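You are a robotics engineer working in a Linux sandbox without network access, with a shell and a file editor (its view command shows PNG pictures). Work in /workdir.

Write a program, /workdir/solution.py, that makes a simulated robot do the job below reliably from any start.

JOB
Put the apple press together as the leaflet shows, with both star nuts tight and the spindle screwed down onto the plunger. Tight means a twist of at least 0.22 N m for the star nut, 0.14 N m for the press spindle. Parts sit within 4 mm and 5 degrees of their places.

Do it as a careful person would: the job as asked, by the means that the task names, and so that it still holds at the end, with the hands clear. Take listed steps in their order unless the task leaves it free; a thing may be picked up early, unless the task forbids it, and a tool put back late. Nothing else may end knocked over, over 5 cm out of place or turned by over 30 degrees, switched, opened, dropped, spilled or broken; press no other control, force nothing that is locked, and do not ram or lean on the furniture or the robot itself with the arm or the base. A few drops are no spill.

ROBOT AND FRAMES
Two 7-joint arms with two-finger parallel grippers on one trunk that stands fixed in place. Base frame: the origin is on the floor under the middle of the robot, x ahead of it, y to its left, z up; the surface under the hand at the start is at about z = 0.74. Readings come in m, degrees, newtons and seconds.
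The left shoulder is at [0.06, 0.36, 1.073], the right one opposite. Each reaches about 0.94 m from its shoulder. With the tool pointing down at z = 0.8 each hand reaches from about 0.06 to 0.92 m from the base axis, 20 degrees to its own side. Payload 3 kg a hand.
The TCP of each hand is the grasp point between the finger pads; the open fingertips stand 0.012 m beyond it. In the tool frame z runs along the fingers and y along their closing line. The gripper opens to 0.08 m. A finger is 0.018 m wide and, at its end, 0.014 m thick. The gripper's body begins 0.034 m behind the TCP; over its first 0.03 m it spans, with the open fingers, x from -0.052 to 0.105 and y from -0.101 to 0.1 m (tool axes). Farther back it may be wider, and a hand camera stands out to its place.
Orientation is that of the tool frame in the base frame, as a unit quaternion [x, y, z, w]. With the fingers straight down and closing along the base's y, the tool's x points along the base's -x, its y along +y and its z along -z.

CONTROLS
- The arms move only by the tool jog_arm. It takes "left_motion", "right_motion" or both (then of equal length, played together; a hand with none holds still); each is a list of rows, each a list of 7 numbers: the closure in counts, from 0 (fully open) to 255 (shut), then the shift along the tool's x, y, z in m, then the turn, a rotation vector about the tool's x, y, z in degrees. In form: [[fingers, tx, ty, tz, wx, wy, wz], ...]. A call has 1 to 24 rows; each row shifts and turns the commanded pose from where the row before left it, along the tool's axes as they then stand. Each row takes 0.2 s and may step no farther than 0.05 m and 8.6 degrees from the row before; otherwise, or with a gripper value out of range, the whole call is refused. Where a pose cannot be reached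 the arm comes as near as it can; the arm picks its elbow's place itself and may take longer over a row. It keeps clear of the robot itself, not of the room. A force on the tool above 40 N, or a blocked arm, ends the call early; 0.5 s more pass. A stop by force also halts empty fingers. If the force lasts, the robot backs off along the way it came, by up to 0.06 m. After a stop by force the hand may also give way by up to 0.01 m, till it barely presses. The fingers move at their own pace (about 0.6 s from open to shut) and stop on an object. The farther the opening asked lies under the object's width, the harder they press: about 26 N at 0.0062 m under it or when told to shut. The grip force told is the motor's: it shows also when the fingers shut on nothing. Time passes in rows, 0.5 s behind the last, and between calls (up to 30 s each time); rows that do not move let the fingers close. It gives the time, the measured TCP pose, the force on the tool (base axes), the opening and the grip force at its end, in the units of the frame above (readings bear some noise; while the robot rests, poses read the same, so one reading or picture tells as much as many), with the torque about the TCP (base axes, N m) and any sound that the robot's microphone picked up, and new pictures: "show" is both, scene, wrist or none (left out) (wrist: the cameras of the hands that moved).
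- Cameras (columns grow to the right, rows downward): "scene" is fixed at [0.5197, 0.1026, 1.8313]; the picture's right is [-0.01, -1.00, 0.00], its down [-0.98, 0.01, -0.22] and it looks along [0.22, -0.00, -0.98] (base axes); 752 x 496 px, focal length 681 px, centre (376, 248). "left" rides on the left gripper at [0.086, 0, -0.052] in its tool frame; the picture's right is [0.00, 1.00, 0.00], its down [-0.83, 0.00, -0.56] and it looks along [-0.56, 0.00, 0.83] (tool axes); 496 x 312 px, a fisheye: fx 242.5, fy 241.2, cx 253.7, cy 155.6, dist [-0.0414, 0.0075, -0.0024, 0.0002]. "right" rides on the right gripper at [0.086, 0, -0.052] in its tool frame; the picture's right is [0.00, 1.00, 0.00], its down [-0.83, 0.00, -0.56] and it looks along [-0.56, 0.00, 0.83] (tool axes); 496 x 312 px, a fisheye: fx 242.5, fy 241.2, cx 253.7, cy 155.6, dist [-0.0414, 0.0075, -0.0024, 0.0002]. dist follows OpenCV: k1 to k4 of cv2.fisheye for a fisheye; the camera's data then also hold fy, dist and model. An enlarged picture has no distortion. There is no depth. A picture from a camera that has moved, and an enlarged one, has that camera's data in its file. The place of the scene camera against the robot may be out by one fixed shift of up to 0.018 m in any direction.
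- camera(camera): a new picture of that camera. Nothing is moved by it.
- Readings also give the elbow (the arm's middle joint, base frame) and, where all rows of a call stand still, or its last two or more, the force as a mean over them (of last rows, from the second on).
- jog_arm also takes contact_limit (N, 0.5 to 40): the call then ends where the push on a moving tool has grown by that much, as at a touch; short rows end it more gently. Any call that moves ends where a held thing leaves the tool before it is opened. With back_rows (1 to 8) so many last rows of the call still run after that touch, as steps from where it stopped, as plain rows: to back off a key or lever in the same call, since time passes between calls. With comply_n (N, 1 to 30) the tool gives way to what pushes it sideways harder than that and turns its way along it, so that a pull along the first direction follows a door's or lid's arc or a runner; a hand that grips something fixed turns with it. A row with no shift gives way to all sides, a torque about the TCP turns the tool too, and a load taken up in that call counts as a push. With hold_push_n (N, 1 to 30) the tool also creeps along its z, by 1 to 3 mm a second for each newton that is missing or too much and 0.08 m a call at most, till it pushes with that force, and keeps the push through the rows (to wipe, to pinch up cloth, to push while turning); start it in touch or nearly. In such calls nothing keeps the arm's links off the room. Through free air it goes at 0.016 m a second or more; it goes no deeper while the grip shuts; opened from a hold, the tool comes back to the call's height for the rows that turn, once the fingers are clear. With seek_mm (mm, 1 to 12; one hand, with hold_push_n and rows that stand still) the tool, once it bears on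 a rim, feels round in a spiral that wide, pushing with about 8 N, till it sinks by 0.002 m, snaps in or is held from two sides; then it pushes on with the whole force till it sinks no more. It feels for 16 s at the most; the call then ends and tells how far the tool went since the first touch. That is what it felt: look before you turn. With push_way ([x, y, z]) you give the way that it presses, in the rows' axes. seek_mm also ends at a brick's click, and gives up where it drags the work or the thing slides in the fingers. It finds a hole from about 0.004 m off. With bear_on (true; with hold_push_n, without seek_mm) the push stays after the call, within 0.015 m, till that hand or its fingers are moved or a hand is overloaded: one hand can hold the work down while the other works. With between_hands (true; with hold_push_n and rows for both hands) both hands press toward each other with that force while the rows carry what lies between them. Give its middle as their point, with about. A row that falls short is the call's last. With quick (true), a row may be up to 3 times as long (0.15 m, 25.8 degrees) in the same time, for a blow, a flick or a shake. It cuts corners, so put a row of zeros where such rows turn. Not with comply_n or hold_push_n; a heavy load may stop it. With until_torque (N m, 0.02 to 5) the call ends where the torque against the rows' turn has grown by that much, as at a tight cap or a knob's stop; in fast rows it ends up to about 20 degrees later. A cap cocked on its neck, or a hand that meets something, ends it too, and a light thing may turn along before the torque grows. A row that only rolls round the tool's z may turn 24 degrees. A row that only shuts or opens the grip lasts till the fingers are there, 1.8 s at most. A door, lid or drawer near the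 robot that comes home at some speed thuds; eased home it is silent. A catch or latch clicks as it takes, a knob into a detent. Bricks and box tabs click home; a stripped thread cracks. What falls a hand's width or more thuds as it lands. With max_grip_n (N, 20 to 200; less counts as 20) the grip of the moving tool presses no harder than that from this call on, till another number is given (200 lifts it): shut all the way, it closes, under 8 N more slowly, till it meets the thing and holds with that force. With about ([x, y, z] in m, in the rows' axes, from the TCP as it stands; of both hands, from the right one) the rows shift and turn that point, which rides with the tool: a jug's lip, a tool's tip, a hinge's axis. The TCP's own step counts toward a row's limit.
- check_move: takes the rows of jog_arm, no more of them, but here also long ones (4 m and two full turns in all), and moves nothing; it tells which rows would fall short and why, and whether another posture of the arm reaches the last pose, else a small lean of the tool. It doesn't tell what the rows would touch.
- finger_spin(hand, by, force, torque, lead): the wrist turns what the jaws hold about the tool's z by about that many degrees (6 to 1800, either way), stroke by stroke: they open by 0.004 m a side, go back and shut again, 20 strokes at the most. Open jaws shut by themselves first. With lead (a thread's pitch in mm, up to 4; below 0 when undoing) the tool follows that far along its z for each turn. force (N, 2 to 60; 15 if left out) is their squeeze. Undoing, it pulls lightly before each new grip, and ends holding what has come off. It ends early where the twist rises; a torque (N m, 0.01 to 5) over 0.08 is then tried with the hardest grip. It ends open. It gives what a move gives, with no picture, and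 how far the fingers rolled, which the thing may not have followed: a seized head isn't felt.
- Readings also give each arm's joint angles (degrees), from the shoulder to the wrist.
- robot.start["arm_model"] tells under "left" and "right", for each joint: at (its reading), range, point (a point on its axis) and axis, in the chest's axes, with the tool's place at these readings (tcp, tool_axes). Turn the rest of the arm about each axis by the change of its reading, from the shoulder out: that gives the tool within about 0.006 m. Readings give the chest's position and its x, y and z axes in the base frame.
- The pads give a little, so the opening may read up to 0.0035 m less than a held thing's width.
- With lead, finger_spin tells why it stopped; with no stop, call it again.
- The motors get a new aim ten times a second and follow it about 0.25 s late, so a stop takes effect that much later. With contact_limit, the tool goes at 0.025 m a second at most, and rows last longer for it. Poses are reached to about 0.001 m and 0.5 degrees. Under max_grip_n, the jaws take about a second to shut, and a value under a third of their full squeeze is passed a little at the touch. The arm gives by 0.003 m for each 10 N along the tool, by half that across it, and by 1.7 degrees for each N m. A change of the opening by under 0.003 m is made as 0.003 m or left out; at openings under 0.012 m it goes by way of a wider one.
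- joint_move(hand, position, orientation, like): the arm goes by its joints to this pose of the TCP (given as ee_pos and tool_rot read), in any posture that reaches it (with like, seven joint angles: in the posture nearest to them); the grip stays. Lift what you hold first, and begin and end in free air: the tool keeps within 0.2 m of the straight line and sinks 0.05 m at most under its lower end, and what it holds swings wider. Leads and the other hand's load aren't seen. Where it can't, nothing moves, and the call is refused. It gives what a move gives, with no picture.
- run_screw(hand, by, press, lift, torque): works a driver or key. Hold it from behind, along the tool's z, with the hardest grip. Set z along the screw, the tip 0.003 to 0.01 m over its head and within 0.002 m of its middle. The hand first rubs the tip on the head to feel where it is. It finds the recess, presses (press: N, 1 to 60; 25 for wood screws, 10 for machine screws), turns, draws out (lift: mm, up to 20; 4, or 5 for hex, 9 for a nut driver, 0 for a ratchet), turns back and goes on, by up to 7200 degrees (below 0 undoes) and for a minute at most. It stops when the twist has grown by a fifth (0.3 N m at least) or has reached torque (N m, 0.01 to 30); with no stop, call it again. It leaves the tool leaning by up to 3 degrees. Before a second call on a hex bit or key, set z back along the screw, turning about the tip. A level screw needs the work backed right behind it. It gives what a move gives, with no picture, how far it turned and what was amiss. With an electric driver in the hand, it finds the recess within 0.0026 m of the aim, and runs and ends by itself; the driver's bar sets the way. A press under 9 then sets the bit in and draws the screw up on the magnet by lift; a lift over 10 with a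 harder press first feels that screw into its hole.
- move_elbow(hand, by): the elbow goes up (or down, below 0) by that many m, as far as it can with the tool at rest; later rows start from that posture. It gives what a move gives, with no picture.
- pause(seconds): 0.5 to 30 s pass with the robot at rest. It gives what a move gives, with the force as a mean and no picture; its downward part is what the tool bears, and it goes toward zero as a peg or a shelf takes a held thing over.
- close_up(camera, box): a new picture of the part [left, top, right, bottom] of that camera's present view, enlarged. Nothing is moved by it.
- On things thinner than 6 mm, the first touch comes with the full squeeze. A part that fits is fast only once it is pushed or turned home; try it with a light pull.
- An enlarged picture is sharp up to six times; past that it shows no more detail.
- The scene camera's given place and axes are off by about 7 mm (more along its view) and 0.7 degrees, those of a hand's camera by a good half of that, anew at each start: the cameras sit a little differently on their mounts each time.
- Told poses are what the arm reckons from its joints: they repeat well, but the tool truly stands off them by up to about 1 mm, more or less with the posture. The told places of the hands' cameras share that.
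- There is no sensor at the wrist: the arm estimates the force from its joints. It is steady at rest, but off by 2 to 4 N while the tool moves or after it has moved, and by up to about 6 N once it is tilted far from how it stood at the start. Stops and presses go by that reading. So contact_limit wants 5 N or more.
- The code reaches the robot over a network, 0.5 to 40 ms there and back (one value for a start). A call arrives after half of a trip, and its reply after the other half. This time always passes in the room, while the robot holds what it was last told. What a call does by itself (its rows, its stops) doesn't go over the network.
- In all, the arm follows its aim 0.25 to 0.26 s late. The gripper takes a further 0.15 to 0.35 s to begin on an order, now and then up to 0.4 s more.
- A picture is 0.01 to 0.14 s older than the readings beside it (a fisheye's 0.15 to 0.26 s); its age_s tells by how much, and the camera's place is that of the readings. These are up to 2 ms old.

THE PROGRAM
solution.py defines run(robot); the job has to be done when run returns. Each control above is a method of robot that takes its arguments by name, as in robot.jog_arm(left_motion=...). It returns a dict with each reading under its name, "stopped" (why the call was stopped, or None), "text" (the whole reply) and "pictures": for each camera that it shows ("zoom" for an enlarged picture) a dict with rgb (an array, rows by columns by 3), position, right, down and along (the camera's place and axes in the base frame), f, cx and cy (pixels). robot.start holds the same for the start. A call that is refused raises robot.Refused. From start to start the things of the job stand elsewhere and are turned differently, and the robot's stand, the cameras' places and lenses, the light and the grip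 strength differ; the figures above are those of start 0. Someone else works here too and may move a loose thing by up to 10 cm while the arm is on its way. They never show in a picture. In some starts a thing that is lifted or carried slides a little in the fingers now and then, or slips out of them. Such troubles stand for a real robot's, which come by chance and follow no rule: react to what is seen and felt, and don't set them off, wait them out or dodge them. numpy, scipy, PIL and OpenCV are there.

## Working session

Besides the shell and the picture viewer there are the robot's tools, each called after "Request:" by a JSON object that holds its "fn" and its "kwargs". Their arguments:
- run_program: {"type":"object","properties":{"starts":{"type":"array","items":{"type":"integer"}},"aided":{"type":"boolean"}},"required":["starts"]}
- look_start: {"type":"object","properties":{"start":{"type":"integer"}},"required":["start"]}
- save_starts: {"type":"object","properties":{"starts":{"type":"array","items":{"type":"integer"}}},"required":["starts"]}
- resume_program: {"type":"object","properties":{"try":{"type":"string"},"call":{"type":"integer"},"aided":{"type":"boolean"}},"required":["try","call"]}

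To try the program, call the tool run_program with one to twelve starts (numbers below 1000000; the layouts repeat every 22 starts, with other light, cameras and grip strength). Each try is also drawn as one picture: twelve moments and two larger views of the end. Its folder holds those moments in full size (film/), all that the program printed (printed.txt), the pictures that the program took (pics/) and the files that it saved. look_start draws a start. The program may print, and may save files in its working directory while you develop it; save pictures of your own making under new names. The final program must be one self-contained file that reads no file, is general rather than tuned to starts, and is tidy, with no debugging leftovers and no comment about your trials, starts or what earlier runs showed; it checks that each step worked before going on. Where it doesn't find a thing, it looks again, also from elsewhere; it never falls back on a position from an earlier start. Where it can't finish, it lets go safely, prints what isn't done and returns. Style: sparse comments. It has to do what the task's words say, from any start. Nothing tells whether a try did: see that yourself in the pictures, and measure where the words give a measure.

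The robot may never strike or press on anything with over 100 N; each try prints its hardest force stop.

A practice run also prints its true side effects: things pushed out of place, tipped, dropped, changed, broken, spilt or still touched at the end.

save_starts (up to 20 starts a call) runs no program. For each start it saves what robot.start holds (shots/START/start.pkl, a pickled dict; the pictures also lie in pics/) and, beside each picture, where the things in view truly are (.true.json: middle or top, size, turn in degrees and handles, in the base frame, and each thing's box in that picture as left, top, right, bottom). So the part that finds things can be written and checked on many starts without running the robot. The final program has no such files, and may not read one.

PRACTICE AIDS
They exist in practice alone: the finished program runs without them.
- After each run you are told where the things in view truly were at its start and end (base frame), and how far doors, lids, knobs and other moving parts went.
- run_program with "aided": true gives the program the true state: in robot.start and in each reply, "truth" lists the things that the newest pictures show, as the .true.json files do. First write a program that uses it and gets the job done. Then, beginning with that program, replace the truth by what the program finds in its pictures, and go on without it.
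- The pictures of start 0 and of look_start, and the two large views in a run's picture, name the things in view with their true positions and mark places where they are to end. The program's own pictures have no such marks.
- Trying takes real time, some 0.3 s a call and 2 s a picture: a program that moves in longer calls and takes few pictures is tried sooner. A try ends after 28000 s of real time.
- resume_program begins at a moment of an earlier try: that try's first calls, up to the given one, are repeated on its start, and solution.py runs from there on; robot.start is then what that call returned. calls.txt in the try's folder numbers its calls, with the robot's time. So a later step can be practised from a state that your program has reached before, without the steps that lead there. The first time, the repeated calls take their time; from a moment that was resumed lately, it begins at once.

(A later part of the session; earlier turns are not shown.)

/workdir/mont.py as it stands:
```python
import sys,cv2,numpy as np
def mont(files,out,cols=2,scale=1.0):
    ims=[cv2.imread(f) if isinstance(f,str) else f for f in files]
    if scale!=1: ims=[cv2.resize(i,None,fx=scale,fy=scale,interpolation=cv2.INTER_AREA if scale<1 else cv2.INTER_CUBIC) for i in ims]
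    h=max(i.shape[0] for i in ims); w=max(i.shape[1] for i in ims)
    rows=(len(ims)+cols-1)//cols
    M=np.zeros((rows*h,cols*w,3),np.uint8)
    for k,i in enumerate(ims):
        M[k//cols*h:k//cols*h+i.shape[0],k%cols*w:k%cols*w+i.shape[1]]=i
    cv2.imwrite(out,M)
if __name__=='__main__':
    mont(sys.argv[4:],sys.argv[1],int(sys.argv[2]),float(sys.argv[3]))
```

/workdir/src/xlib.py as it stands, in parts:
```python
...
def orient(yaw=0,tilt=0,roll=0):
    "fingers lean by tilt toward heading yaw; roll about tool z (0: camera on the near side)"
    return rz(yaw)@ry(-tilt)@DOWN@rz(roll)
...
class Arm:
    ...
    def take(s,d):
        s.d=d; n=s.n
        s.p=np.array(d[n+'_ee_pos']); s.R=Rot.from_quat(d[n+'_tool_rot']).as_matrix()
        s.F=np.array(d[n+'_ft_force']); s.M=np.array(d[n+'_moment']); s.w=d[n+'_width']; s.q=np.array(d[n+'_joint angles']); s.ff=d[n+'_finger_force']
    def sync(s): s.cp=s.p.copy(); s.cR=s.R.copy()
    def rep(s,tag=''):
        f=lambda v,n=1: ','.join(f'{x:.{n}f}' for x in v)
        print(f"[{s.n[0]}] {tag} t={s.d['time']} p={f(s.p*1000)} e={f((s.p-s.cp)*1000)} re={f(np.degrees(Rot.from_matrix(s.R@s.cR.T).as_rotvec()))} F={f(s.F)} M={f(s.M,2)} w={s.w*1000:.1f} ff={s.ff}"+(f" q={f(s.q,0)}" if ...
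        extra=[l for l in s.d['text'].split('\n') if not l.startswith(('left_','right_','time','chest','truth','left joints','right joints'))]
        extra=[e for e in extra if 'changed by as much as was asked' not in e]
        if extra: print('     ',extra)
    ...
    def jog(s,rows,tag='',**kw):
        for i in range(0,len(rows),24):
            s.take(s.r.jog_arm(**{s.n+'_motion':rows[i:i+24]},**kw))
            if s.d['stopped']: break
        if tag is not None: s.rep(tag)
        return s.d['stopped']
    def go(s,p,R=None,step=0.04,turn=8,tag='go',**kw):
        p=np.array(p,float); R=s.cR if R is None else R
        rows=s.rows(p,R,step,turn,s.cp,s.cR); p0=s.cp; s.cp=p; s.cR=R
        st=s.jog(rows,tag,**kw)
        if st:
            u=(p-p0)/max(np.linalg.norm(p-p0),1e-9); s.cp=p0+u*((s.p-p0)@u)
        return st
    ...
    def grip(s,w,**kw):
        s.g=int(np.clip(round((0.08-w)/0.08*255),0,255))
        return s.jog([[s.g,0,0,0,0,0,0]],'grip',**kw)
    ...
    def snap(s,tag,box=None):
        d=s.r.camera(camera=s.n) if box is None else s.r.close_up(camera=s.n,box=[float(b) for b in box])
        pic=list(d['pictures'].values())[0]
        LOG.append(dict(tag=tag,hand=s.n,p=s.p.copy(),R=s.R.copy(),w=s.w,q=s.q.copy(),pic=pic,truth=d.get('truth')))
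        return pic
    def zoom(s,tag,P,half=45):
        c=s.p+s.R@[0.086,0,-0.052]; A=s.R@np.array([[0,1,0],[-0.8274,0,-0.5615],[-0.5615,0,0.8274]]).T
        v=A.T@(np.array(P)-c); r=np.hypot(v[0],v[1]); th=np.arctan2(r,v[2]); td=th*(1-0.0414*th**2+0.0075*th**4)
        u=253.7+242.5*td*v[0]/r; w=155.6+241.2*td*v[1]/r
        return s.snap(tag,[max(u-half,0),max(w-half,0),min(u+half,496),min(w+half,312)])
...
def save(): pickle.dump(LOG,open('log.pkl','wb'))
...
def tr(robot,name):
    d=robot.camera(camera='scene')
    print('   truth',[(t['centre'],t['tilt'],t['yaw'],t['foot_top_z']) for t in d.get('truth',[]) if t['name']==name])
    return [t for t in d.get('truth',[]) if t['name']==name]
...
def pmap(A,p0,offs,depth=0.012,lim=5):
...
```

```bash
cd /workdir; cat >> src/xlib.py <<'E'
def insert(A,p0,depth,test=0.012,step=0.01,lim=8):
    for o in [(0,0),(1.5,0),(-1.5,0),(0,1.5),(0,-1.5),(1.5,1.5),(-1.5,1.5),(1.5,-1.5),(-1.5,-1.5)]:
        p=p0+[o[0]/1000,o[1]/1000,0]
        A.go(p,tag=None)
        st=A.go(p-[0,0,test],step=0.003,contact_limit=5,tag=None)
        print('try',o,((A.p-p0)*1000).round(1),st is not None)
        if not st:
            A.go(p-[0,0,depth],step=step,contact_limit=lim); return True
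    raise SystemExit
E
cat > src/e4.py <<'E'
def run(robot):
    L=Arm(robot,'left'); R=Arm(robot,'right')
    R.cp=np.array([0.7695,0.0097,1.0503]); R.cR=orient(0,50,0)
    insert(R,R.cp+[0.0004,-0.0022,0],0.18)
    R.grip(0.045); tr(robot,'spacer tube')
    R.go(R.cp-R.cR[:,2]*0.07); 
    R.go([0.75,-0.12,1.03])
    c=np.array([0.91,-0.096,0.906])
    Rg=orient(10,55,0)
    R.go(c-Rg[:,2]*0.06,Rg)
    R.go(c,step=0.01,contact_limit=8)
    R.grip(0); g=R.p.copy()
    R.go(c+[0,0,0.06],step=0.01); tr(robot,'spacer tube')
    R.go([0.8,-0.05,1.09]); L.go([0.55,0.45,1.05])
    p0=np.array([0.77,0.212,0.924+0.121+0.005])+(g-c)
    R.go(p0+[0,0,0.02]); R.go(p0); tr(robot,'spacer tube')
    insert(R,p0,0.18)
    R.grip(0.045); tr(robot,'spacer tube')
    R.go(R.cp-R.cR[:,2]*0.07+[0,0,0.03]); 
    R.go([0.7,0.0,1.08]); R.go([0.55,-0.4,1.08],orient())
    c=np.array([0.62,-0.11,0.7545])
    L.g=40
    L.go([0.6,0.0,1.0],orient(-91)); L.go(c+[0,0,0.1]); L.snap('b_pre')
    L.go(c,step=0.01,contact_limit=8); L.grip(0); L.snap('b_grip'); g=L.p.copy()
    L.go(c+[0,0,0.03],step=0.01); tr(robot,'cross beam')
    L.go([0.62,0.05,0.97],orient(-90))
    p0=np.array([0.77,0.11,0.924+0.0145+0.005])
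    L.go(p0+[0,0,0.02]); L.go(p0); tr(robot,'cross beam'); L.snap('b_over')
    R.go([0.68,-0.17,1.0],orient(60,45,0)); R.snap('obs'); R.zoom('obs',[0.77,0.008,0.924],40)
    ins=pmap(L,p0,[(0,0),(0,-1),(0,1),(0,2),(0,-2),(0,3),(0,-3),(1,0),(-1,0),(2,0),(-2,0),(3,0),(-3,0)]); tr(robot,'cross beam')
    p0[:2]+=ins.mean(0)[:2]
    insert(L,p0,0.06); tr(robot,'cross beam')
    L.grip(0.06); L.go(L.cp+[0,0,0.1]); L.snap('b_done'); tr(robot,'cross beam')
    R.zoom('obs',[0.77,0.008,0.914],40)
    save()
E
cat src/xlib.py src/e4.py > solution.py
```

```text
(no output)
```

Request:
{"fn": "resume_program", "kwargs": {"try": "007_start2", "call": 102, "aided": true}}

```text
start 2: the program ran to its end; ended at 212 s after 90 calls; force stops 0; side effects: none; picture: runs/014_start2/film.png
truly, at the start (base frame, m): juice dish middle [0.678, 0.337, 0.755], turned -89.0 degrees; slatted cage middle [0.779, 0.521, 0.782], turned -69.0 degrees; press plunger middle [0.841, 0.362, 0.798], turned -70.0 degrees; spacer tube middle [0.91, -0.096, 0.851], turned -111.0 degrees; spacer tube middle [0.887, -0.156, 0.851], turned -111.0 degrees; cross beam middle [0.62, -0.11, 0.755], turned -91.0 degrees; star nut middle [0.775, -0.155, 0.751], turned -91.0 degrees; star nut middle [0.689, -0.144, 0.751], turned -56.0 degrees; press spindle middle [0.856, -0.236, 0.792], turned -111.0 degrees; peg block middle [0.883, -0.166, 0.78], turned -111.0 degrees; apple press base middle [0.77, 0.11, 0.832], turned -90.0 degrees
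truly, at the end (base frame, m): juice dish middle [0.771, 0.111, 0.772], turned -88.0 degrees; slatted cage middle [0.77, 0.11, 0.803], turned -68.0 degrees; press plunger middle [0.77, 0.111, 0.824], turned -71.0 degrees; spacer tube middle [0.77, 0.213, 0.823], turned -104.0 degrees; spacer tube middle [0.77, 0.007, 0.823], turned -112.0 degrees; cross beam middle [0.77, 0.111, 0.905], turned -90.0 degrees; star nut middle [0.775, -0.155, 0.751], turned -91.0 degrees; star nut middle [0.689, -0.144, 0.751], turned -56.0 degrees; press spindle middle [0.856, -0.236, 0.792], turned -111.0 degrees; apple press base middle [0.77, 0.11, 0.832], turned -90.0 degrees; peg block middle [0.883, -0.166, 0.78], turned -111.0 degrees; leaflet middle [1.027, 0.284, 0.873], turned -94.0 degrees
0,21,88
[r] go t=140.3 p=700.9,0.8,1079.4 e=0.9,0.8,-0.6 re=0.1,-0.2,-0.1 F=0.4,0.3,-0.8 M=-0.22,0.29,0.07 w=44.4 ff=0.0 q=48,21,-24,106,-72,8,87
[r] go t=143.9 p=551.0,-399.2,1079.8 e=1.0,0.8,-0.2 re=0.1,-0.1,0.2 F=0.0,-0.7,-0.2 M=0.04,0.09,0.07 w=44.4 ff=0.1 q=18,-10,-21,128,-4,61,-2
[l] go t=146.8 p=599.7,-0.1,1000.2 e=-0.3,-0.1,0.2 re=0.2,-0.2,0.1 F=1.1,-0.9,0.6 M=-0.12,0.14,0.05 w=67.4 ff=0.0 q=34,21,-0,100,-0,58,-57
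[l] go t=148.5 p=619.8,-109.8,853.8 e=-0.2,0.2,-0.7 re=0.2,0.1,-0.1 F=1.3,0.2,-1.6 M=-0.16,0.19,0.03 w=67.4 ff=0.3 q=40,47,-0,80,0,53,-51
[l] go t=153.1 p=620.1,-109.8,754.1 e=0.1,0.2,-0.4 re=0.2,-0.0,0.0 F=-0.1,-0.2,-0.4 M=-0.11,0.16,0.13 w=67.4 ff=0.0 q=40,58,0,77,-1,46,-51
[l] grip t=154.2 p=619.9,-109.8,754.0 e=-0.1,0.2,-0.5 re=0.2,-0.0,0.0 F=-1.1,1.1,-0.2 M=-0.22,0.13,0.18 w=36.1 ff=21.8
[l] go t=155.6 p=620.0,-109.4,784.1 e=0.0,0.6,-0.4 re=0.2,-0.0,0.0 F=1.7,-0.2,-6.3 M=-0.08,0.09,0.02 w=36.1 ff=22.6 q=40,54,0,78,-1,48,-51
   truth [([0.621, -0.11, 0.785], 0, -91.0, [0.77, 0.8])]
[l] go t=157.6 p=619.5,50.2,969.7 e=-0.5,0.2,-0.3 re=0.2,0.0,0.2 F=1.3,-0.6,-4.9 M=-0.01,0.30,0.11 w=36.1 ff=22.1 q=31,22,-2,105,1,54,-61
[l] go t=159.2 p=770.0,110.8,963.3 e=0.0,0.8,-0.2 re=0.3,0.0,0.2 F=-0.2,-0.2,-5.7 M=0.13,0.04,0.06 w=36.1 ff=21.9 q=21,44,-3,69,2,67,-71
[l] go t=160.1 p=770.0,110.3,943.4 e=0.0,0.3,-0.1 re=0.2,0.0,0.2 F=1.3,0.2,-6.5 M=-0.06,0.24,0.11 w=36.1 ff=22.5 q=23,45,-5,70,3,65,-72
   truth [([0.77, 0.11, 0.944], 0, -90.0, [0.929, 0.959])]
[r] go t=163.5 p=680.9,-169.4,999.3 e=0.9,0.6,-0.7 re=-0.2,-0.1,-0.1 F=0.2,0.2,1.0 M=-0.15,0.10,0.27 w=44.4 ff=0.0 q=29,15,-16,118,74,36,-104
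IN  [(0.2, 0.5, -12.1), (0.2, -0.4, -11.9), (-0.3, 1.2, -11.9), (0.5, 0.3, -12.4), (-1.2, -0.1, -13.4)]
OUT [(-0.1, 2.4, -5.2), (0.3, -1.1, -5.8), (0.1, 3.8, -5.4), (-0.1, -2.6, -5.2), (1.2, 0.2, -6.0), (-2.1, 0.3, -6.9), (2.6, 0.5, -4.7), (-3.2, 0.5, -4.6)]
   truth [([0.768, 0.11, 0.944], 0, -90.0, [0.928, 0.959])]
try (0, 0) [ -0.4   0.3 -12.1] False
[l] go t=209.2 p=770.1,110.9,904.6 e=0.2,0.6,21.1 re=-0.2,0.2,-0.1 F=1.6,-0.5,-4.8 M=0.08,0.11,0.09 w=36.1 ff=22.6 q=21,48,-2,72,2,61,-72 STOP
   truth [([0.77, 0.111, 0.905], 0, -90.0, [0.89, 0.92])]
[l] grip t=210.3 p=770.2,110.9,904.8 e=0.3,0.6,0.2 re=-0.2,0.1,-0.1 F=1.4,-0.4,-1.8 M=0.01,0.09,0.09 w=60.0 ff=0.1
[l] go t=211.5 p=769.4,111.0,1004.0 e=-0.5,0.7,-0.6 re=-0.2,0.2,-0.0 F=0.8,-1.7,-0.7 M=0.01,0.25,0.07 w=60.0 ff=0.0 q=20,42,-2,66,1,72,-71
   truth [([0.77, 0.111, 0.905], 0, -90.0, [0.89, 0.92])]
```

```bash
cd /workdir; tail -1 runs/014_start2/calls.txt; cat >> src/xlib.py <<'E'
def spin(A,**kw):
    A.take(A.r.finger_spin(hand=A.n,**kw)); A.sync(); A.rep('spin '+str(kw)); A.g=int(round((0.08-A.w)/0.08*255))
E
cat > src/e5.py <<'E'
def run(robot):
    L=Arm(robot,'left'); R=Arm(robot,'right')
    L.go([0.6,0.3,1.02],orient())
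    R.go([0.62,-0.17,1.0],orient())
    for c,s in (([0.775,-0.155],[0.6,0.08]),([0.689,-0.144],[0.6,0.0])):
        c=np.array(c+[0.7545]); s=np.array(s+[0.7545])
        R.g=60
        R.go(c+[-0.0,0,0.25],orient(0,0,-60)); R.go(c+[0,0,0.06]); R.snap('n_pre'); R.zoom('n_pre',c,40)
        R.go(c,step=0.01,contact_limit=8); R.grip(0); R.snap('n_grip'); R.zoom('n_grip',c,60)
        R.go(c+[0,0,0.03]); R.go(s+[0,0,0.03]); R.go(s-[0,0,0.005],step=0.005,contact_limit=5); R.grip(0.06); R.go(s+[0,0,0.25])
        T=tr(robot,'star nut')
    R.go([0.6,-0.2,1.02],orient())
    R.go([0.68,-0.17,0.98],orient(60,55,0))
    c=np.array([0.6,0.0,0.7555])
    L.g=60; L.go(c+[0,0,0.25],orient(-30)); L.go(c+[0,0,0.06]); L.go(c,step=0.01,contact_limit=8); L.grip(0); g=L.p.copy()
    L.go(c+[0,0,0.2]); tr(robot,'star nut')
    p0=np.array([0.77,0.0075,0.924+0.0155+0.005])
    L.go(p0+[0,0,0.015]); L.go(p0); tr(robot,'star nut'); L.snap('n_over'); L.zoom('n_over',[0.77,0.0075,0.93],60); R.zoom('obs',[0.77,0.008,0.924],40)
    pmap(L,p0,[(0,0),(0,-1),(0,1),(0,2),(0,-2),(0,3),(0,-3),(1,0),(-1,0),(2,0),(-2,0),(3,0),(-3,0)],depth=0.02); tr(robot,'star nut')
    L.go(p0)
    save()
E
cat src/xlib.py src/e5.py > solution.py
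```

```text
192 211.6 s close_up
```

Request:
{"fn": "resume_program", "kwargs": {"try": "014_start2", "call": 192, "aided": true}}

```text
start 2: the program ran to its end; ended at 304 s after 85 calls; force stops 0; side effects: press nut1 is still touched; picture: runs/015_start2/film.png
truly, at the start (base frame, m): juice dish middle [0.678, 0.337, 0.755], turned -89.0 degrees; slatted cage middle [0.779, 0.521, 0.782], turned -69.0 degrees; press plunger middle [0.841, 0.362, 0.798], turned -70.0 degrees; spacer tube middle [0.91, -0.096, 0.851], turned -111.0 degrees; spacer tube middle [0.887, -0.156, 0.851], turned -111.0 degrees; cross beam middle [0.62, -0.11, 0.755], turned -91.0 degrees; star nut middle [0.775, -0.155, 0.751], turned -91.0 degrees; star nut middle [0.689, -0.144, 0.751], turned -56.0 degrees; press spindle middle [0.856, -0.236, 0.792], turned -111.0 degrees; peg block middle [0.883, -0.166, 0.78], turned -111.0 degrees; apple press base middle [0.77, 0.11, 0.832], turned -90.0 degrees
truly, at the end (base frame, m): juice dish middle [0.771, 0.111, 0.772], turned -88.0 degrees; slatted cage middle [0.77, 0.11, 0.803], turned -68.0 degrees; press plunger middle [0.77, 0.111, 0.824], turned -71.0 degrees; spacer tube middle [0.77, 0.213, 0.823], turned -110.0 degrees; spacer tube middle [0.77, 0.007, 0.823], turned -112.0 degrees; cross beam middle [0.771, 0.111, 0.905], turned -90.0 degrees; star nut middle [0.775, -0.155, 0.751], turned -91.0 degrees; star nut middle [0.77, 0.009, 0.94], turned -56.0 degrees; press spindle middle [0.856, -0.233, 0.792], turned -108.0 degrees; apple press base middle [0.77, 0.11, 0.832], turned -90.0 degrees; peg block middle [0.882, -0.166, 0.78], turned -111.0 degrees; leaflet middle [1.027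, 0.284, 0.873], turned -94.0 degrees
,-0.7 M=0.07,0.18,0.03 w=35.7 ff=21.5 q=50,43,-17,102,20,37,-39
[r] go t=244.7 p=600.0,0.5,753.0 e=0.0,0.5,3.5 re=0.1,0.1,0.1 F=-0.2,-1.4,0.6 M=0.17,0.22,0.11 w=35.7 ff=21.9 q=49,47,-16,101,21,35,-39 STOP
[r] grip t=245.8 p=600.0,0.5,752.9 e=0.0,0.5,-0.1 re=0.1,0.1,0.1 F=-0.2,-1.2,0.2 M=0.17,0.21,0.11 w=59.6 ff=0.0
[r] go t=247.8 p=599.5,-0.7,1004.3 e=-0.5,-0.7,-0.2 re=0.3,0.0,0.1 F=-0.4,-1.3,0.2 M=0.20,0.10,0.10 w=59.6 ff=0.0 q=54,22,-23,100,10,59,-33
   truth [([0.775, -0.155, 0.751], 0, -91.0, [0.74, 0.762]), ([0.6, 0.0, 0.751], 0, -56.0, [0.74, 0.762])]
[r] go t=250.0 p=599.6,-200.7,1019.8 e=-0.4,-0.7,-0.2 re=0.3,-0.1,0.0 F=0.6,-1.3,0.9 M=0.08,0.13,0.12 w=59.6 ff=0.0 q=51,7,-35,120,5,55,13
[r] go t=252.7 p=680.2,-170.2,978.9 e=0.2,-0.2,-1.1 re=-0.0,-0.1,0.2 F=-0.6,0.0,0.5 M=-0.16,0.18,0.12 w=59.6 ff=0.0 q=31,17,-20,120,93,42,-122
[l] go t=254.9 p=600.1,-0.1,1004.9 e=0.1,-0.1,-0.6 re=-0.3,0.2,-0.2 F=0.9,1.2,-1.4 M=-0.10,0.19,0.05 w=60.0 ff=0.0 q=34,21,-0,100,0,59,3
[l] go t=256.6 p=600.7,-0.4,815.1 e=0.7,-0.4,-0.4 re=-0.3,0.2,-0.1 F=0.0,-0.7,-0.5 M=-0.04,0.07,0.01 w=60.0 ff=0.0 q=35,38,-2,104,2,38,2
[l] go t=259.6 p=599.9,0.3,755.3 e=-0.1,0.3,-0.2 re=-0.3,0.2,-0.1 F=1.5,-0.4,0.7 M=0.07,0.23,0.04 w=60.0 ff=0.1 q=35,45,-1,102,2,33,2
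[l] grip t=261.2 p=599.9,0.4,755.3 e=-0.1,0.4,-0.2 re=-0.3,0.2,-0.1 F=1.4,-0.3,0.8 M=0.06,0.23,0.03 w=35.7 ff=22.0
[l] go t=262.9 p=599.9,0.0,954.5 e=-0.1,0.0,-1.0 re=-0.2,0.2,-0.1 F=0.5,-1.2,-1.3 M=0.26,0.11,0.09 w=35.7 ff=22.0 q=34,24,-1,103,1,53,3
   truth [([0.775, -0.155, 0.751], 0, -91.0, [0.74, 0.762]), ([0.6, 0.001, 0.951], 0, -56.0, [0.939, 0.962])]
[l] go t=264.7 p=770.0,7.8,958.7 e=0.0,0.3,-0.8 re=-0.3,0.2,-0.1 F=1.2,0.4,-2.2 M=-0.08,0.19,0.17 w=35.7 ff=22.1 q=27,58,-2,45,2,77,-4
[l] go t=265.5 p=770.3,8.1,943.4 e=0.3,0.6,-1.1 re=-0.3,0.2,-0.1 F=0.7,0.1,-0.4 M=-0.08,0.19,0.09 w=35.7 ff=21.6 q=27,58,-1,47,2,75,-4
   truth [([0.775, -0.155, 0.751], 0, -91.0, [0.74, 0.762]), ([0.77, 0.009, 0.94], 0, -56.0, [0.928, 0.951])]
IN  []
OUT [(0.7, 0.5, -5.4), (0.0, -1.0, -8.4), (-0.1, 1.0, -5.2), (0.6, 2.1, -5.4), (0.3, -1.7, -4.5), (0.4, 3.1, -5.3), (0.2, -3.1, -5.2), (1.2, -0.1, -5.1), (-0.9, 0.1, -5.3), (2.0, -0.2, -5.3), (-1.7, 0.0, -5.2), (3.3, -0.2, -5.2), (-2.3, -0.3, -5.2)]
   truth [([0.775, -0.155, 0.751], 0, -91.0, [0.74, 0.762]), ([0.767, 0.008, 0.94], 0, -56.0, [0.929, 0.951])]
[l] go t=303.6 p=770.1,7.9,944.0 e=0.1,0.4,-0.5 re=-0.2,0.2,-0.1 F=-0.6,-0.9,-1.7 M=-0.01,0.07,0.08 w=35.7 ff=22.0 q=27,58,-1,46,1,75,-4
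```

```bash
cd /workdir; head -16 runs/015_start2/printed.txt | cut -c1-300; tail -1 runs/015_start2/calls.txt; P=runs/015_start2/pics;  python3 mont.py v/a.png 3 1 $(ls $P/*zoom.png| sort | tail -6)
```

```text
[l] go t=213.5 p=600.5,300.2,1018.5 e=0.5,0.2,-1.5 re=-0.2,0.0,0.0 F=-0.1,-2.1,-1.6 M=0.08,0.05,0.00 w=60.0 ff=0.1 q=22,3,-16,124,1,54,6
[r] go t=216.8 p=620.6,-169.7,999.5 e=0.6,0.3,-0.5 re=0.1,0.2,0.1 F=-0.2,-1.7,0.0 M=0.18,0.20,0.00 w=45.1 ff=0.1 q=51,14,-34,114,10,55,12
[r] go t=219.0 p=775.3,-154.8,1004.5 e=0.3,0.2,0.0 re=0.1,0.1,0.0 F=0.0,-0.7,1.6 M=0.08,0.11,0.16 w=61.2 ff=0.0 q=30,42,-21,69,15,72,-51
[r] go t=220.5 p=775.6,-153.7,814.7 e=0.6,1.3,0.2 re=0.1,0.1,0.0 F=-0.1,-1.6,-0.4 M=0.10,-0.02,0.09 w=61.2 ff=0.1 q=29,56,-18,74,19,54,-53
[r] go t=222.0 p=776.5,-153.3,804.0 e=1.5,1.7,49.5 re=-0.0,-0.4,0.1 F=-0.3,-0.7,1.7 M=-0.03,-0.01,0.03 w=61.2 ff=0.0 q=29,57,-18,74,19,52,-53 STOP
[r] grip t=223.8 p=775.4,-154.0,804.1 e=0.4,1.0,0.1 re=-0.1,-0.5,0.3 F=-0.5,-0.2,2.0 M=-0.02,-0.08,0.14 w=0.0 ff=17.3
[r] go t=224.6 p=778.7,-150.4,798.1 e=3.7,4.6,13.6 re=-1.4,-3.1,0.6 F=-1.8,3.4,20.1 M=-1.21,-1.40,0.44 w=0.0 ff=17.2 q=30,57,-18,75,18,49,-52
[r] go t=226.7 p=600.6,80.3,784.9 e=0.6,0.3,0.4 re=0.1,-0.1,0.0 F=0.0,-2.0,0.5 M=0.13,0.05,0.13 w=0.0 ff=17.3 q=52,50,-16,89,17,43,-31
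[r] go t=229.2 p=600.4,80.2,752.3 e=0.4,0.2,2.8 re=0.1,0.1,0.1 F=-0.5,-0.7,0.9 M=0.09,0.12,0.12 w=0.0 ff=16.7 q=51,53,-14,88,18,41,-31 STOP
[r] grip t=230.3 p=600.4,80.2,752.3 e=0.4,0.2,0.0 re=0.1,0.1,0.1 F=-0.3,-0.5,0.6 M=0.10,0.11,0.12 w=60.3 ff=0.0
[r] go t=232.2 p=600.3,80.0,1004.5 e=0.3,0.0,0.0 re=0.3,0.0,0.1 F=0.2,-1.8,-0.7 M=-0.05,0.23,0.04 w=60.3 ff=0.0 q=54,31,-19,87,11,64,-27
   truth [([0.775, -0.155, 0.751], 0, -91.0, [0.74, 0.762]), ([0.689, -0.144, 0.751], 0, -56.0, [0.74, 0.762])]
[r] go t=234.2 p=689.0,-144.1,1004.1 e=0.0,-0.1,-0.4 re=0.3,0.0,0.3 F=0.9,-1.8,-0.4 M=0.01,0.16,0.11 w=60.3 ff=0.0 q=39,26,-24,96,12,61,-48
[r] go t=235.8 p=689.9,-143.2,813.9 e=0.9,0.8,-0.6 re=0.1,0.1,0.1 F=-0.2,-0.5,0.5 M=0.16,0.16,0.04 w=60.3 ff=0.1 q=36,42,-19,99,19,42,-53
[r] go t=238.7 p=689.4,-143.5,753.4 e=0.4,0.5,-1.1 re=0.3,0.0,0.1 F=0.8,-1.7,0.1 M=0.20,0.23,0.18 w=60.3 ff=0.0 q=35,49,-17,97,22,37,-54
[r] grip t=240.1 p=689.5,-143.7,753.1 e=0.5,0.3,-1.4 re=0.3,0.0,0.1 F=0.8,-1.8,0.7 M=0.22,0.26,0.18 w=35.7 ff=22.0
277 303.6 s jog_arm
```

View /workdir/v/a.png

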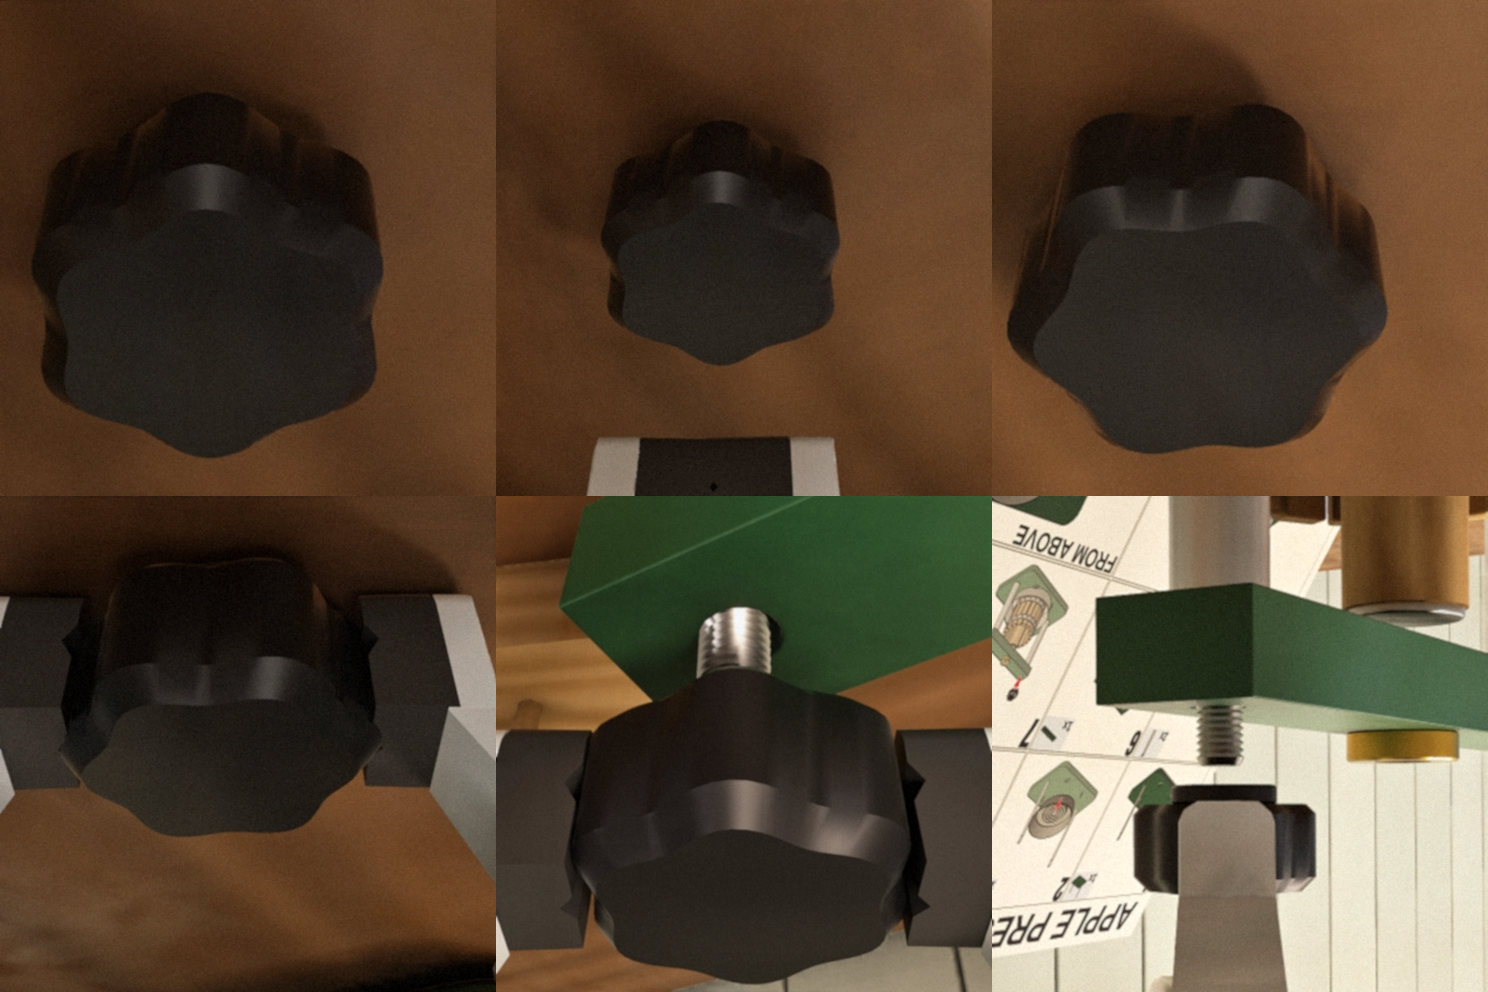

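```bash
cd /workdir; cat > src/e6.py <<'E'
def run(robot):
    L=Arm(robot,'left'); R=Arm(robot,'right')
    L.cp=np.array([0.77,0.0075,0.9445]); L.cR=orient(-30); p0=L.cp.copy()
    tr(robot,'star nut')
    for o in [(0,-1),(-0.5,-0.7),(0.5,-0.7),(0,-0.3),(0,-1.2),(-0.5,-1.2)]:
        p=p0+[o[0]/1000,o[1]/1000,0]; L.go(p,tag=None)
        L.go(p-[0,0,0.02],step=0.002,contact_limit=6)
        if L.p[2]<p0[2]-0.0072: break
    R.zoom('obs',[0.77,0.008,0.924],40); tr(robot,'star nut')
    spin(L,by=360,lead=1.5,force=20); R.zoom('obs',[0.77,0.008,0.924],40); tr(robot,'star nut')
    for i in range(3):
        spin(L,by=1080,lead=1.5,force=20,torque=0.3); R.zoom('obs',[0.77,0.008,0.924],40); tr(robot,'star nut')
    print(L.d['text'])
    save()
E
cat src/xlib.py src/e6.py > solution.py
```

```text
(no output)
```

Request:
{"fn": "resume_program", "kwargs": {"try": "015_start2", "call": 277, "aided": true}}

```text
start 2: the program ran to its end; ended at 471 s after 17 calls; force stops 0; side effects: none; picture: runs/016_start2/film.png
truly, at the start (base frame, m): juice dish middle [0.678, 0.337, 0.755], turned -89.0 degrees; slatted cage middle [0.779, 0.521, 0.782], turned -69.0 degrees; press plunger middle [0.841, 0.362, 0.798], turned -70.0 degrees; spacer tube middle [0.91, -0.096, 0.851], turned -111.0 degrees; spacer tube middle [0.887, -0.156, 0.851], turned -111.0 degrees; cross beam middle [0.62, -0.11, 0.755], turned -91.0 degrees; star nut middle [0.775, -0.155, 0.751], turned -91.0 degrees; star nut middle [0.689, -0.144, 0.751], turned -56.0 degrees; press spindle middle [0.856, -0.236, 0.792], turned -111.0 degrees; peg block middle [0.883, -0.166, 0.78], turned -111.0 degrees; apple press base middle [0.77, 0.11, 0.832], turned -90.0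 degrees
truly, at the end (base frame, m): juice dish middle [0.77, 0.111, 0.772], turned -88.0 degrees; slatted cage middle [0.77, 0.11, 0.803], turned -68.0 degrees; press plunger middle [0.769, 0.111, 0.824], turned -71.0 degrees; spacer tube middle [0.77, 0.213, 0.823], turned -110.0 degrees; spacer tube middle [0.77, 0.007, 0.823], turned -112.0 degrees; cross beam middle [0.771, 0.111, 0.905], turned -90.0 degrees; star nut middle [0.775, -0.155, 0.751], turned -91.0 degrees; star nut middle [0.77, 0.007, 0.923], turned -75.0 degrees; press spindle middle [0.856, -0.233, 0.792], turned -108.0 degrees; apple press base middle [0.77, 0.11, 0.832], turned -90.0 degrees; peg block middle [0.882, -0.166, 0.78], turned -111.0 degrees; leaflet middle [1.027, 0.284, 0.873], turned -94.0 degrees
0.008, 0.94], 0, -55.0, [0.929, 0.951])]
[l] go t=306.5 p=769.9,6.5,936.2 e=-0.1,0.0,11.7 re=-0.3,0.2,-0.1 F=0.6,-1.6,0.1 M=0.16,0.22,0.19 w=35.7 ff=21.7 q=27,59,-1,47,1,74,-4 STOP
   truth [([0.775, -0.155, 0.751], 0, -91.0, [0.74, 0.762]), ([0.77, 0.007, 0.932], 0, -55.0, [0.921, 0.943])]
[l] spin {'by': 360, 'lead': 1.5, 'force': 20} t=326.1 p=771.1,6.5,935.7 e=0.0,0.0,0.0 re=0.0,0.0,0.0 F=1.5,-1.1,-1.0 M=0.09,0.20,0.09 w=54.5 ff=0.0
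      ['fingers rolled: 360.0', 'strokes: 3']
   truth [([0.775, -0.155, 0.751], 0, -91.0, [0.74, 0.762]), ([0.77, 0.007, 0.93], 0, -55.0, [0.919, 0.941])]
[l] spin {'by': 1080, 'lead': 1.5, 'force': 20, 'torque': 0.3} t=388.4 p=769.4,6.3,932.9 e=0.0,0.0,0.0 re=0.0,0.0,0.0 F=1.5,-0.1,-1.8 M=-0.03,0.28,-0.02 w=54.5 ff=0.1
      ['fingers rolled: 910.0', 'strokes: 6']
   truth [([0.775, -0.155, 0.751], 0, -91.0, [0.74, 0.762]), ([0.77, 0.007, 0.927], 0, 115.0, [0.916, 0.938])]
[l] spin {'by': 1080, 'lead': 1.5, 'force': 20, 'torque': 0.3} t=449.6 p=771.0,5.3,931.7 e=0.0,0.0,0.0 re=0.0,0.0,0.0 F=1.4,0.4,-1.1 M=-0.19,0.25,0.14 w=54.1 ff=0.1
      ['fingers rolled: 900.0', 'strokes: 6']
   truth [([0.775, -0.155, 0.751], 0, -91.0, [0.74, 0.762]), ([0.77, 0.007, 0.923], 0, -62.0, [0.912, 0.934])]
[l] spin {'by': 1080, 'lead': 1.5, 'force': 20, 'torque': 0.3} t=471.0 p=770.2,4.9,931.9 e=0.0,0.0,0.0 re=0.0,0.0,0.0 F=1.0,0.9,-0.5 M=-0.20,0.04,-0.01 w=53.6 ff=0.1 STOP
      ['fingers rolled: 2.0', 'strokes: 2', 'stopped: the twist at the wrist rose to the torque asked for']
   truth [([0.775, -0.155, 0.751], 0, -91.0, [0.74, 0.762]), ([0.77, 0.007, 0.923], 0, -75.0, [0.912, 0.934])]
time: 471.0
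left_ee_pos: [0.7702, 0.0049, 0.9319]
left_tool_rot: [0.495, 0.869, 0.002, -0.001]
left_ft_force: [1.0, 0.9, -0.5]
left_mean force: [0.95, 0.81, -0.5]
left_moment: [-0.2, 0.04, -0.01]
left_width: 0.0536
left_finger_force: 0.1
left_joint angles: [24.2, 59.6, 5.2, 45.9, -5.0, 74.7, -31.0]
left_elbow: [0.343, 0.2239, 1.1619]
right_ee_pos: [0.6801, -0.17, 0.9791]
right_tool_rot: [-0.444, 0.768, 0.231, 0.4]
right_ft_force: [1.1, -0.7, 0.9]
right_mean force: [1.11, -0.68, 0.86]
right_moment: [-0.07, 0.3, 0.34]
right_width: 0.0596
right_finger_force: 0.2
right_joint angles: [30.4, 17.2, -19.9, 119.5, 92.7, 42.2, -121.5]
right_elbow: [0.2188, -0.299, 1.3521]
chest position: [0.0001, 0.0001, 1.073]
chest axes: [[1.0, 0.0, 0.0], [0.0, 1.0, 0.0], [0.0, 0.0, 1.0]]
fingers rolled: 2.0
strokes: 2
stopped: the twist at the wrist rose to the torque asked for
```

```bash
cd /workdir; tail -1 runs/016_start2/calls.txt; cat > src/e7.py <<'E'
def run(robot):
    L=Arm(robot,'left'); R=Arm(robot,'right')
    L.go([0.77,0.007,0.9285]); L.jog([[L.g,0,0,0,0,0,-3]],'back'); L.jog([[L.g,0,0,0,0,0,3]],'fw'); L.grip(0)
    for d in [2]*12+[-2]*4:
        L.jog([[255,0,0,0,0,0,d]],None); 
        y=[t['yaw'] for t in robot.camera(camera='right')['truth'] if t['name']=='star nut' and t['centre'][2]>0.9]
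        print(d,'roll',round(np.degrees(np.arctan2(L.R[1,0],L.R[0,0])),2),'M',L.M,'F',L.F,L.w,y,[l for l in L.d['text'].split('\n') if 'heard' in l])
    L.sync(); L.grip(0.06); L.go(L.cp+[0,0,0.06]); L.go([0.55,0.4,1.05],orient())
    R.go([0.7,-0.2,1.0],orient(10,25,0))
    c=np.array([0.856,-0.233,0.830]); Rg=orient(10,25,0)
    R.g=0; R.go(c-Rg[:,2]*0.08,Rg); R.snap('s_pre'); R.zoom('s_pre',c,60)
    R.go(c,step=0.01,contact_limit=8); R.grip(0); g=R.p.copy(); R.snap('s_grip')
    R.go(c+[0,0,0.07],step=0.01); tr(robot,'press spindle')
    R.go([0.8,-0.15,1.04]); 
    p0=np.array([0.771,0.111,0.920+0.086+0.005])+(g-c)
    R.go(p0+[0,0,0.025],orient(30,25,0)); R.go(p0); tr(robot,'press spindle'); R.snap('s_over'); R.zoom('s_over',[0.77,0.11,0.925],40)
    L.go([0.73,0.3,0.99],orient(-70,50,0)); L.zoom('obs',[0.77,0.11,0.95],70)
    pmap(R,p0,[(0,0),(0,-1),(0,1),(0,2),(0,-2),(0,3),(0,-3),(1,0),(-1,0),(2,0),(-2,0),(3,0),(-3,0)],depth=0.02); tr(robot,'press spindle')
    R.go(p0)
    save()
E
cat src/xlib.py src/e7.py > solution.py
```

```text
294 471.0 s camera
```

Request:
{"fn": "resume_program", "kwargs": {"try": "016_start2", "call": 294, "aided": true}}

```text
start 2: the program ran to its end; ended at 563 s after 97 calls; force stops 0; side effects: press screw is still touched; picture: runs/017_start2/film.png
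truly, at the start (base frame, m): juice dish middle [0.678, 0.337, 0.755], turned -89.0 degrees; slatted cage middle [0.779, 0.521, 0.782], turned -69.0 degrees; press plunger middle [0.841, 0.362, 0.798], turned -70.0 degrees; spacer tube middle [0.91, -0.096, 0.851], turned -111.0 degrees; spacer tube middle [0.887, -0.156, 0.851], turned -111.0 degrees; cross beam middle [0.62, -0.11, 0.755], turned -91.0 degrees; star nut middle [0.775, -0.155, 0.751], turned -91.0 degrees; star nut middle [0.689, -0.144, 0.751], turned -56.0 degrees; press spindle middle [0.856, -0.236, 0.792], turned -111.0 degrees; peg block middle [0.883, -0.166, 0.78], turned -111.0 degrees; apple press base middle [0.77, 0.11, 0.832], turned -90.0 degrees
truly, at the end (base frame, m): juice dish middle [0.77, 0.111, 0.772], turned -88.0 degrees; slatted cage middle [0.77, 0.11, 0.803], turned -68.0 degrees; press plunger middle [0.769, 0.111, 0.824], turned -71.0 degrees; spacer tube middle [0.77, 0.213, 0.823], turned -110.0 degrees; spacer tube middle [0.77, 0.007, 0.823], turned -112.0 degrees; cross beam middle [0.771, 0.111, 0.905], turned -90.0 degrees; star nut middle [0.775, -0.155, 0.751], turned -91.0 degrees; star nut middle [0.77, 0.007, 0.923], turned -82.0 degrees; press spindle middle [0.77, 0.112, 0.971], turned -88.0 degrees; apple press base middle [0.77, 0.11, 0.832], turned -90.0 degrees; leaflet middle [1.027, 0.284, 0.873], turned -94.0 degrees; peg block middle [0.882, -0.166, 0.78], turned -111.0 degrees
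[-0.16  0.06 -0.25] F [ 0.6  0.3 -0.6] 0.0359 [-82.0] []
-2 roll 99.98 M [-0.03  0.11 -0.44] F [-3.9  2.9  1.5] 0.0357 [-82.0] []
-2 roll 102.02 M [-0.06  0.3  -0.42] F [-1.2  1.5 -0.1] 0.0357 [-82.0] []
-2 roll 103.97 M [-0.17  0.37 -0.04] F [1.8 0.2 0.2] 0.0357 [-82.0] []
[l] grip t=489.5 p=769.2,7.1,927.2 e=0.0,0.1,0.1 re=-0.0,0.2,0.2 F=0.5,-0.2,0.7 M=-0.13,0.14,0.14 w=59.6 ff=0.0
[l] go t=490.6 p=769.0,7.1,986.8 e=-0.2,0.1,-0.3 re=-0.0,0.2,0.7 F=0.6,1.2,-2.0 M=-0.20,0.10,0.03 w=59.6 ff=0.1 q=23,59,8,39,-7,82,-47
[l] go t=494.4 p=546.8,396.5,1051.2 e=-3.2,-3.5,1.2 re=0.1,-0.2,0.6 F=0.5,0.3,-1.4 M=-0.14,-0.01,0.12 w=59.6 ff=0.1 q=4,-9,-8,132,-2,57,-3
[r] go t=496.7 p=699.6,-198.9,1000.1 e=-0.4,1.1,0.1 re=0.1,0.2,0.1 F=-0.8,1.0,0.3 M=-0.15,0.29,0.10 w=59.6 ff=0.1 q=60,21,-46,118,29,24,-15
[r] go t=498.3 p=822.2,-238.9,902.2 e=-0.5,-0.0,-0.3 re=0.1,0.3,0.0 F=-0.3,0.2,0.7 M=-0.22,0.42,0.10 w=79.6 ff=0.1 q=36,47,-31,90,43,29,-27
[r] go t=502.1 p=855.7,-232.9,830.0 e=-0.3,0.1,0.0 re=0.1,0.2,0.1 F=-0.3,0.2,0.6 M=-0.19,0.32,0.01 w=79.6 ff=0.1 q=31,60,-28,76,46,28,-26
[r] grip t=503.7 p=855.2,-232.5,830.9 e=-0.8,0.5,0.9 re=0.5,-0.0,0.1 F=1.6,1.3,2.7 M=-0.07,0.28,0.02 w=53.8 ff=22.4
[r] go t=505.7 p=855.4,-233.7,899.6 e=-0.6,-0.7,-0.4 re=-0.0,0.3,0.1 F=-0.2,-0.4,-2.0 M=-0.12,0.30,-0.06 w=53.8 ff=22.1 q=33,53,-32,79,42,33,-24
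   truth [([0.856, -0.237, 0.861], 5, -108.0, [0.811, 0.911])]
[r] go t=507.4 p=798.8,-149.2,1039.7 e=-1.2,0.8,-0.3 re=-0.0,0.3,0.1 F=-0.1,1.2,-0.4 M=-0.20,0.26,-0.11 w=53.8 ff=21.2 q=50,37,-42,88,32,40,-11
[r] go t=509.4 p=769.2,111.6,1036.8 e=-1.0,0.1,-0.1 re=-0.1,-0.1,0.0 F=-0.5,0.4,-0.4 M=-0.07,0.00,0.18 w=52.9 ff=19.6 q=51,53,-32,56,29,51,-7
[r] go t=510.1 p=769.1,111.9,1011.8 e=-1.1,0.4,-0.1 re=0.1,-0.2,-0.1 F=0.0,-0.3,-0.8 M=-0.17,0.06,0.11 w=52.9 ff=19.5 q=52,54,-31,59,29,48,-7
   truth [([0.77, 0.111, 0.971], 1, -88.0, [0.923, 1.02])]
[l] go t=513.7 p=727.3,299.2,991.4 e=-2.7,-0.8,1.4 re=0.2,-0.2,0.7 F=0.5,-0.1,0.6 M=0.02,0.16,0.16 w=59.6 ff=0.0 q=-1,22,-4,107,65,55,-116
IN  [(-1.3, 0.5, -20.3), (-0.7, -0.6, -20.8), (-0.6, 1.0, -20.9), (-0.5, 1.5, -21.1), (-0.7, -1.6, -21.2), (-0.5, -1.7, -20.4), (0.4, 0.4, -20.0), (-1.1, 0.4, -20.3), (1.0, 0.7, -20.2), (-1.4, 0.5, -20.5), (2.2, 0.2, -21.2)]
OUT [(-0.5, 2.6, -12.0), (-3.7, 0.5, -3.5)]
   truth [([0.766, 0.112, 0.971], 2, -88.0, [0.922, 1.02])]
[r] go t=563.2 p=770.0,112.4,1011.7 e=-0.2,0.9,-0.2 re=-0.1,0.3,-0.1 F=1.1,-0.1,-1.2 M=-0.01,0.39,0.13 w=52.9 ff=20.2 q=51,55,-31,58,29,49,-7
```

```bash
cd /workdir; head -21 runs/017_start2/printed.txt | cut -c1-150; tail -1 runs/017_start2/calls.txt; P=runs/017_start2/pics;  python3 mont.py v/a.png 3 1 $(ls $P/*zoom.png| sort | tail -3) $(ls $P/*right.png| sort | tail -3)
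```

```text
[l] go t=472.6 p=769.9,7.0,927.4 e=-0.1,0.0,-1.1 re=0.0,0.0,0.0 F=1.2,0.3,-0.5 M=0.01,0.23,0.03 w=53.6 ff=0.0 q=24,59,5,47,-5,74,-31
[l] back t=473.3 p=770.0,7.1,927.5 e=0.0,0.1,-1.0 re=-0.0,-0.0,2.9 F=0.7,0.7,0.0 M=-0.05,0.08,0.09 w=53.6 ff=0.0
[l] fw t=474.0 p=769.9,6.8,927.5 e=-0.1,-0.2,-1.0 re=0.0,-0.2,-0.0 F=1.1,0.0,0.1 M=0.02,0.28,0.08 w=53.6 ff=0.1
[l] grip t=475.7 p=769.5,6.6,927.5 e=-0.5,-0.4,-1.0 re=0.0,0.0,-0.2 F=1.5,-3.7,0.8 M=0.05,0.29,-0.03 w=34.7 ff=21.6
2 roll 119.07 M [0.11 0.11 0.42] F [-1.5 -4.1 -0.8] 0.0347 [-76.0] []
2 roll 117.23 M [0.07 0.08 0.42] F [-1.7 -2.7 -0.6] 0.0347 [-78.0] []
2 roll 115.32 M [-0.19  0.24  0.34] F [-5.  -0.4  0.9] 0.0347 [-79.0] []
2 roll 113.67 M [-0.18  0.09  0.53] F [-3.4 -1.9  1.6] 0.0347 [-80.0] []
2 roll 111.76 M [-0.02 -0.12  0.51] F [ 0.6 -4.8 -1.1] 0.0347 [-81.0] []
2 roll 109.63 M [-0.11  0.07  0.44] F [-3.1 -1.9  1.7] 0.0352 [-82.0] []
2 roll 107.5 M [-0.36  0.27  0.57] F [-1.2 -2.6 -0.4] 0.0352 [-82.0] []
2 roll 105.53 M [-0.15  0.38  0.48] F [ 1.1 -4.1 -0.2] 0.0354 [-82.0] []
2 roll 103.65 M [-0.14 -0.17  0.33] F [-2.7 -3.   0.7] 0.0357 [-82.0] []
2 roll 101.28 M [-0.13 -0.09  0.3 ] F [-5.2 -0.6  2.9] 0.0357 [-82.0] []
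2 roll 99.41 M [-0.17  0.51  0.42] F [-0.6  0.7  0.6] 0.0357 [-82.0] []
2 roll 97.38 M [-0.02  0.    0.56] F [-0.2 -0.5  0.3] 0.0357 [-83.0] []
-2 roll 97.86 M [-0.16  0.06 -0.25] F [ 0.6  0.3 -0.6] 0.0359 [-82.0] []
-2 roll 99.98 M [-0.03  0.11 -0.44] F [-3.9  2.9  1.5] 0.0357 [-82.0] []
-2 roll 102.02 M [-0.06  0.3  -0.42] F [-1.2  1.5 -0.1] 0.0357 [-82.0] []
-2 roll 103.97 M [-0.17  0.37 -0.04] F [1.8 0.2 0.2] 0.0357 [-82.0] []
[l] grip t=489.5 p=769.2,7.1,927.2 e=0.0,0.1,0.1 re=-0.0,0.2,0.2 F=0.5,-0.2,0.7 M=-0.13,0.14,0.14 w=59.6 ff=0.0
391 563.2 s jog_arm
```

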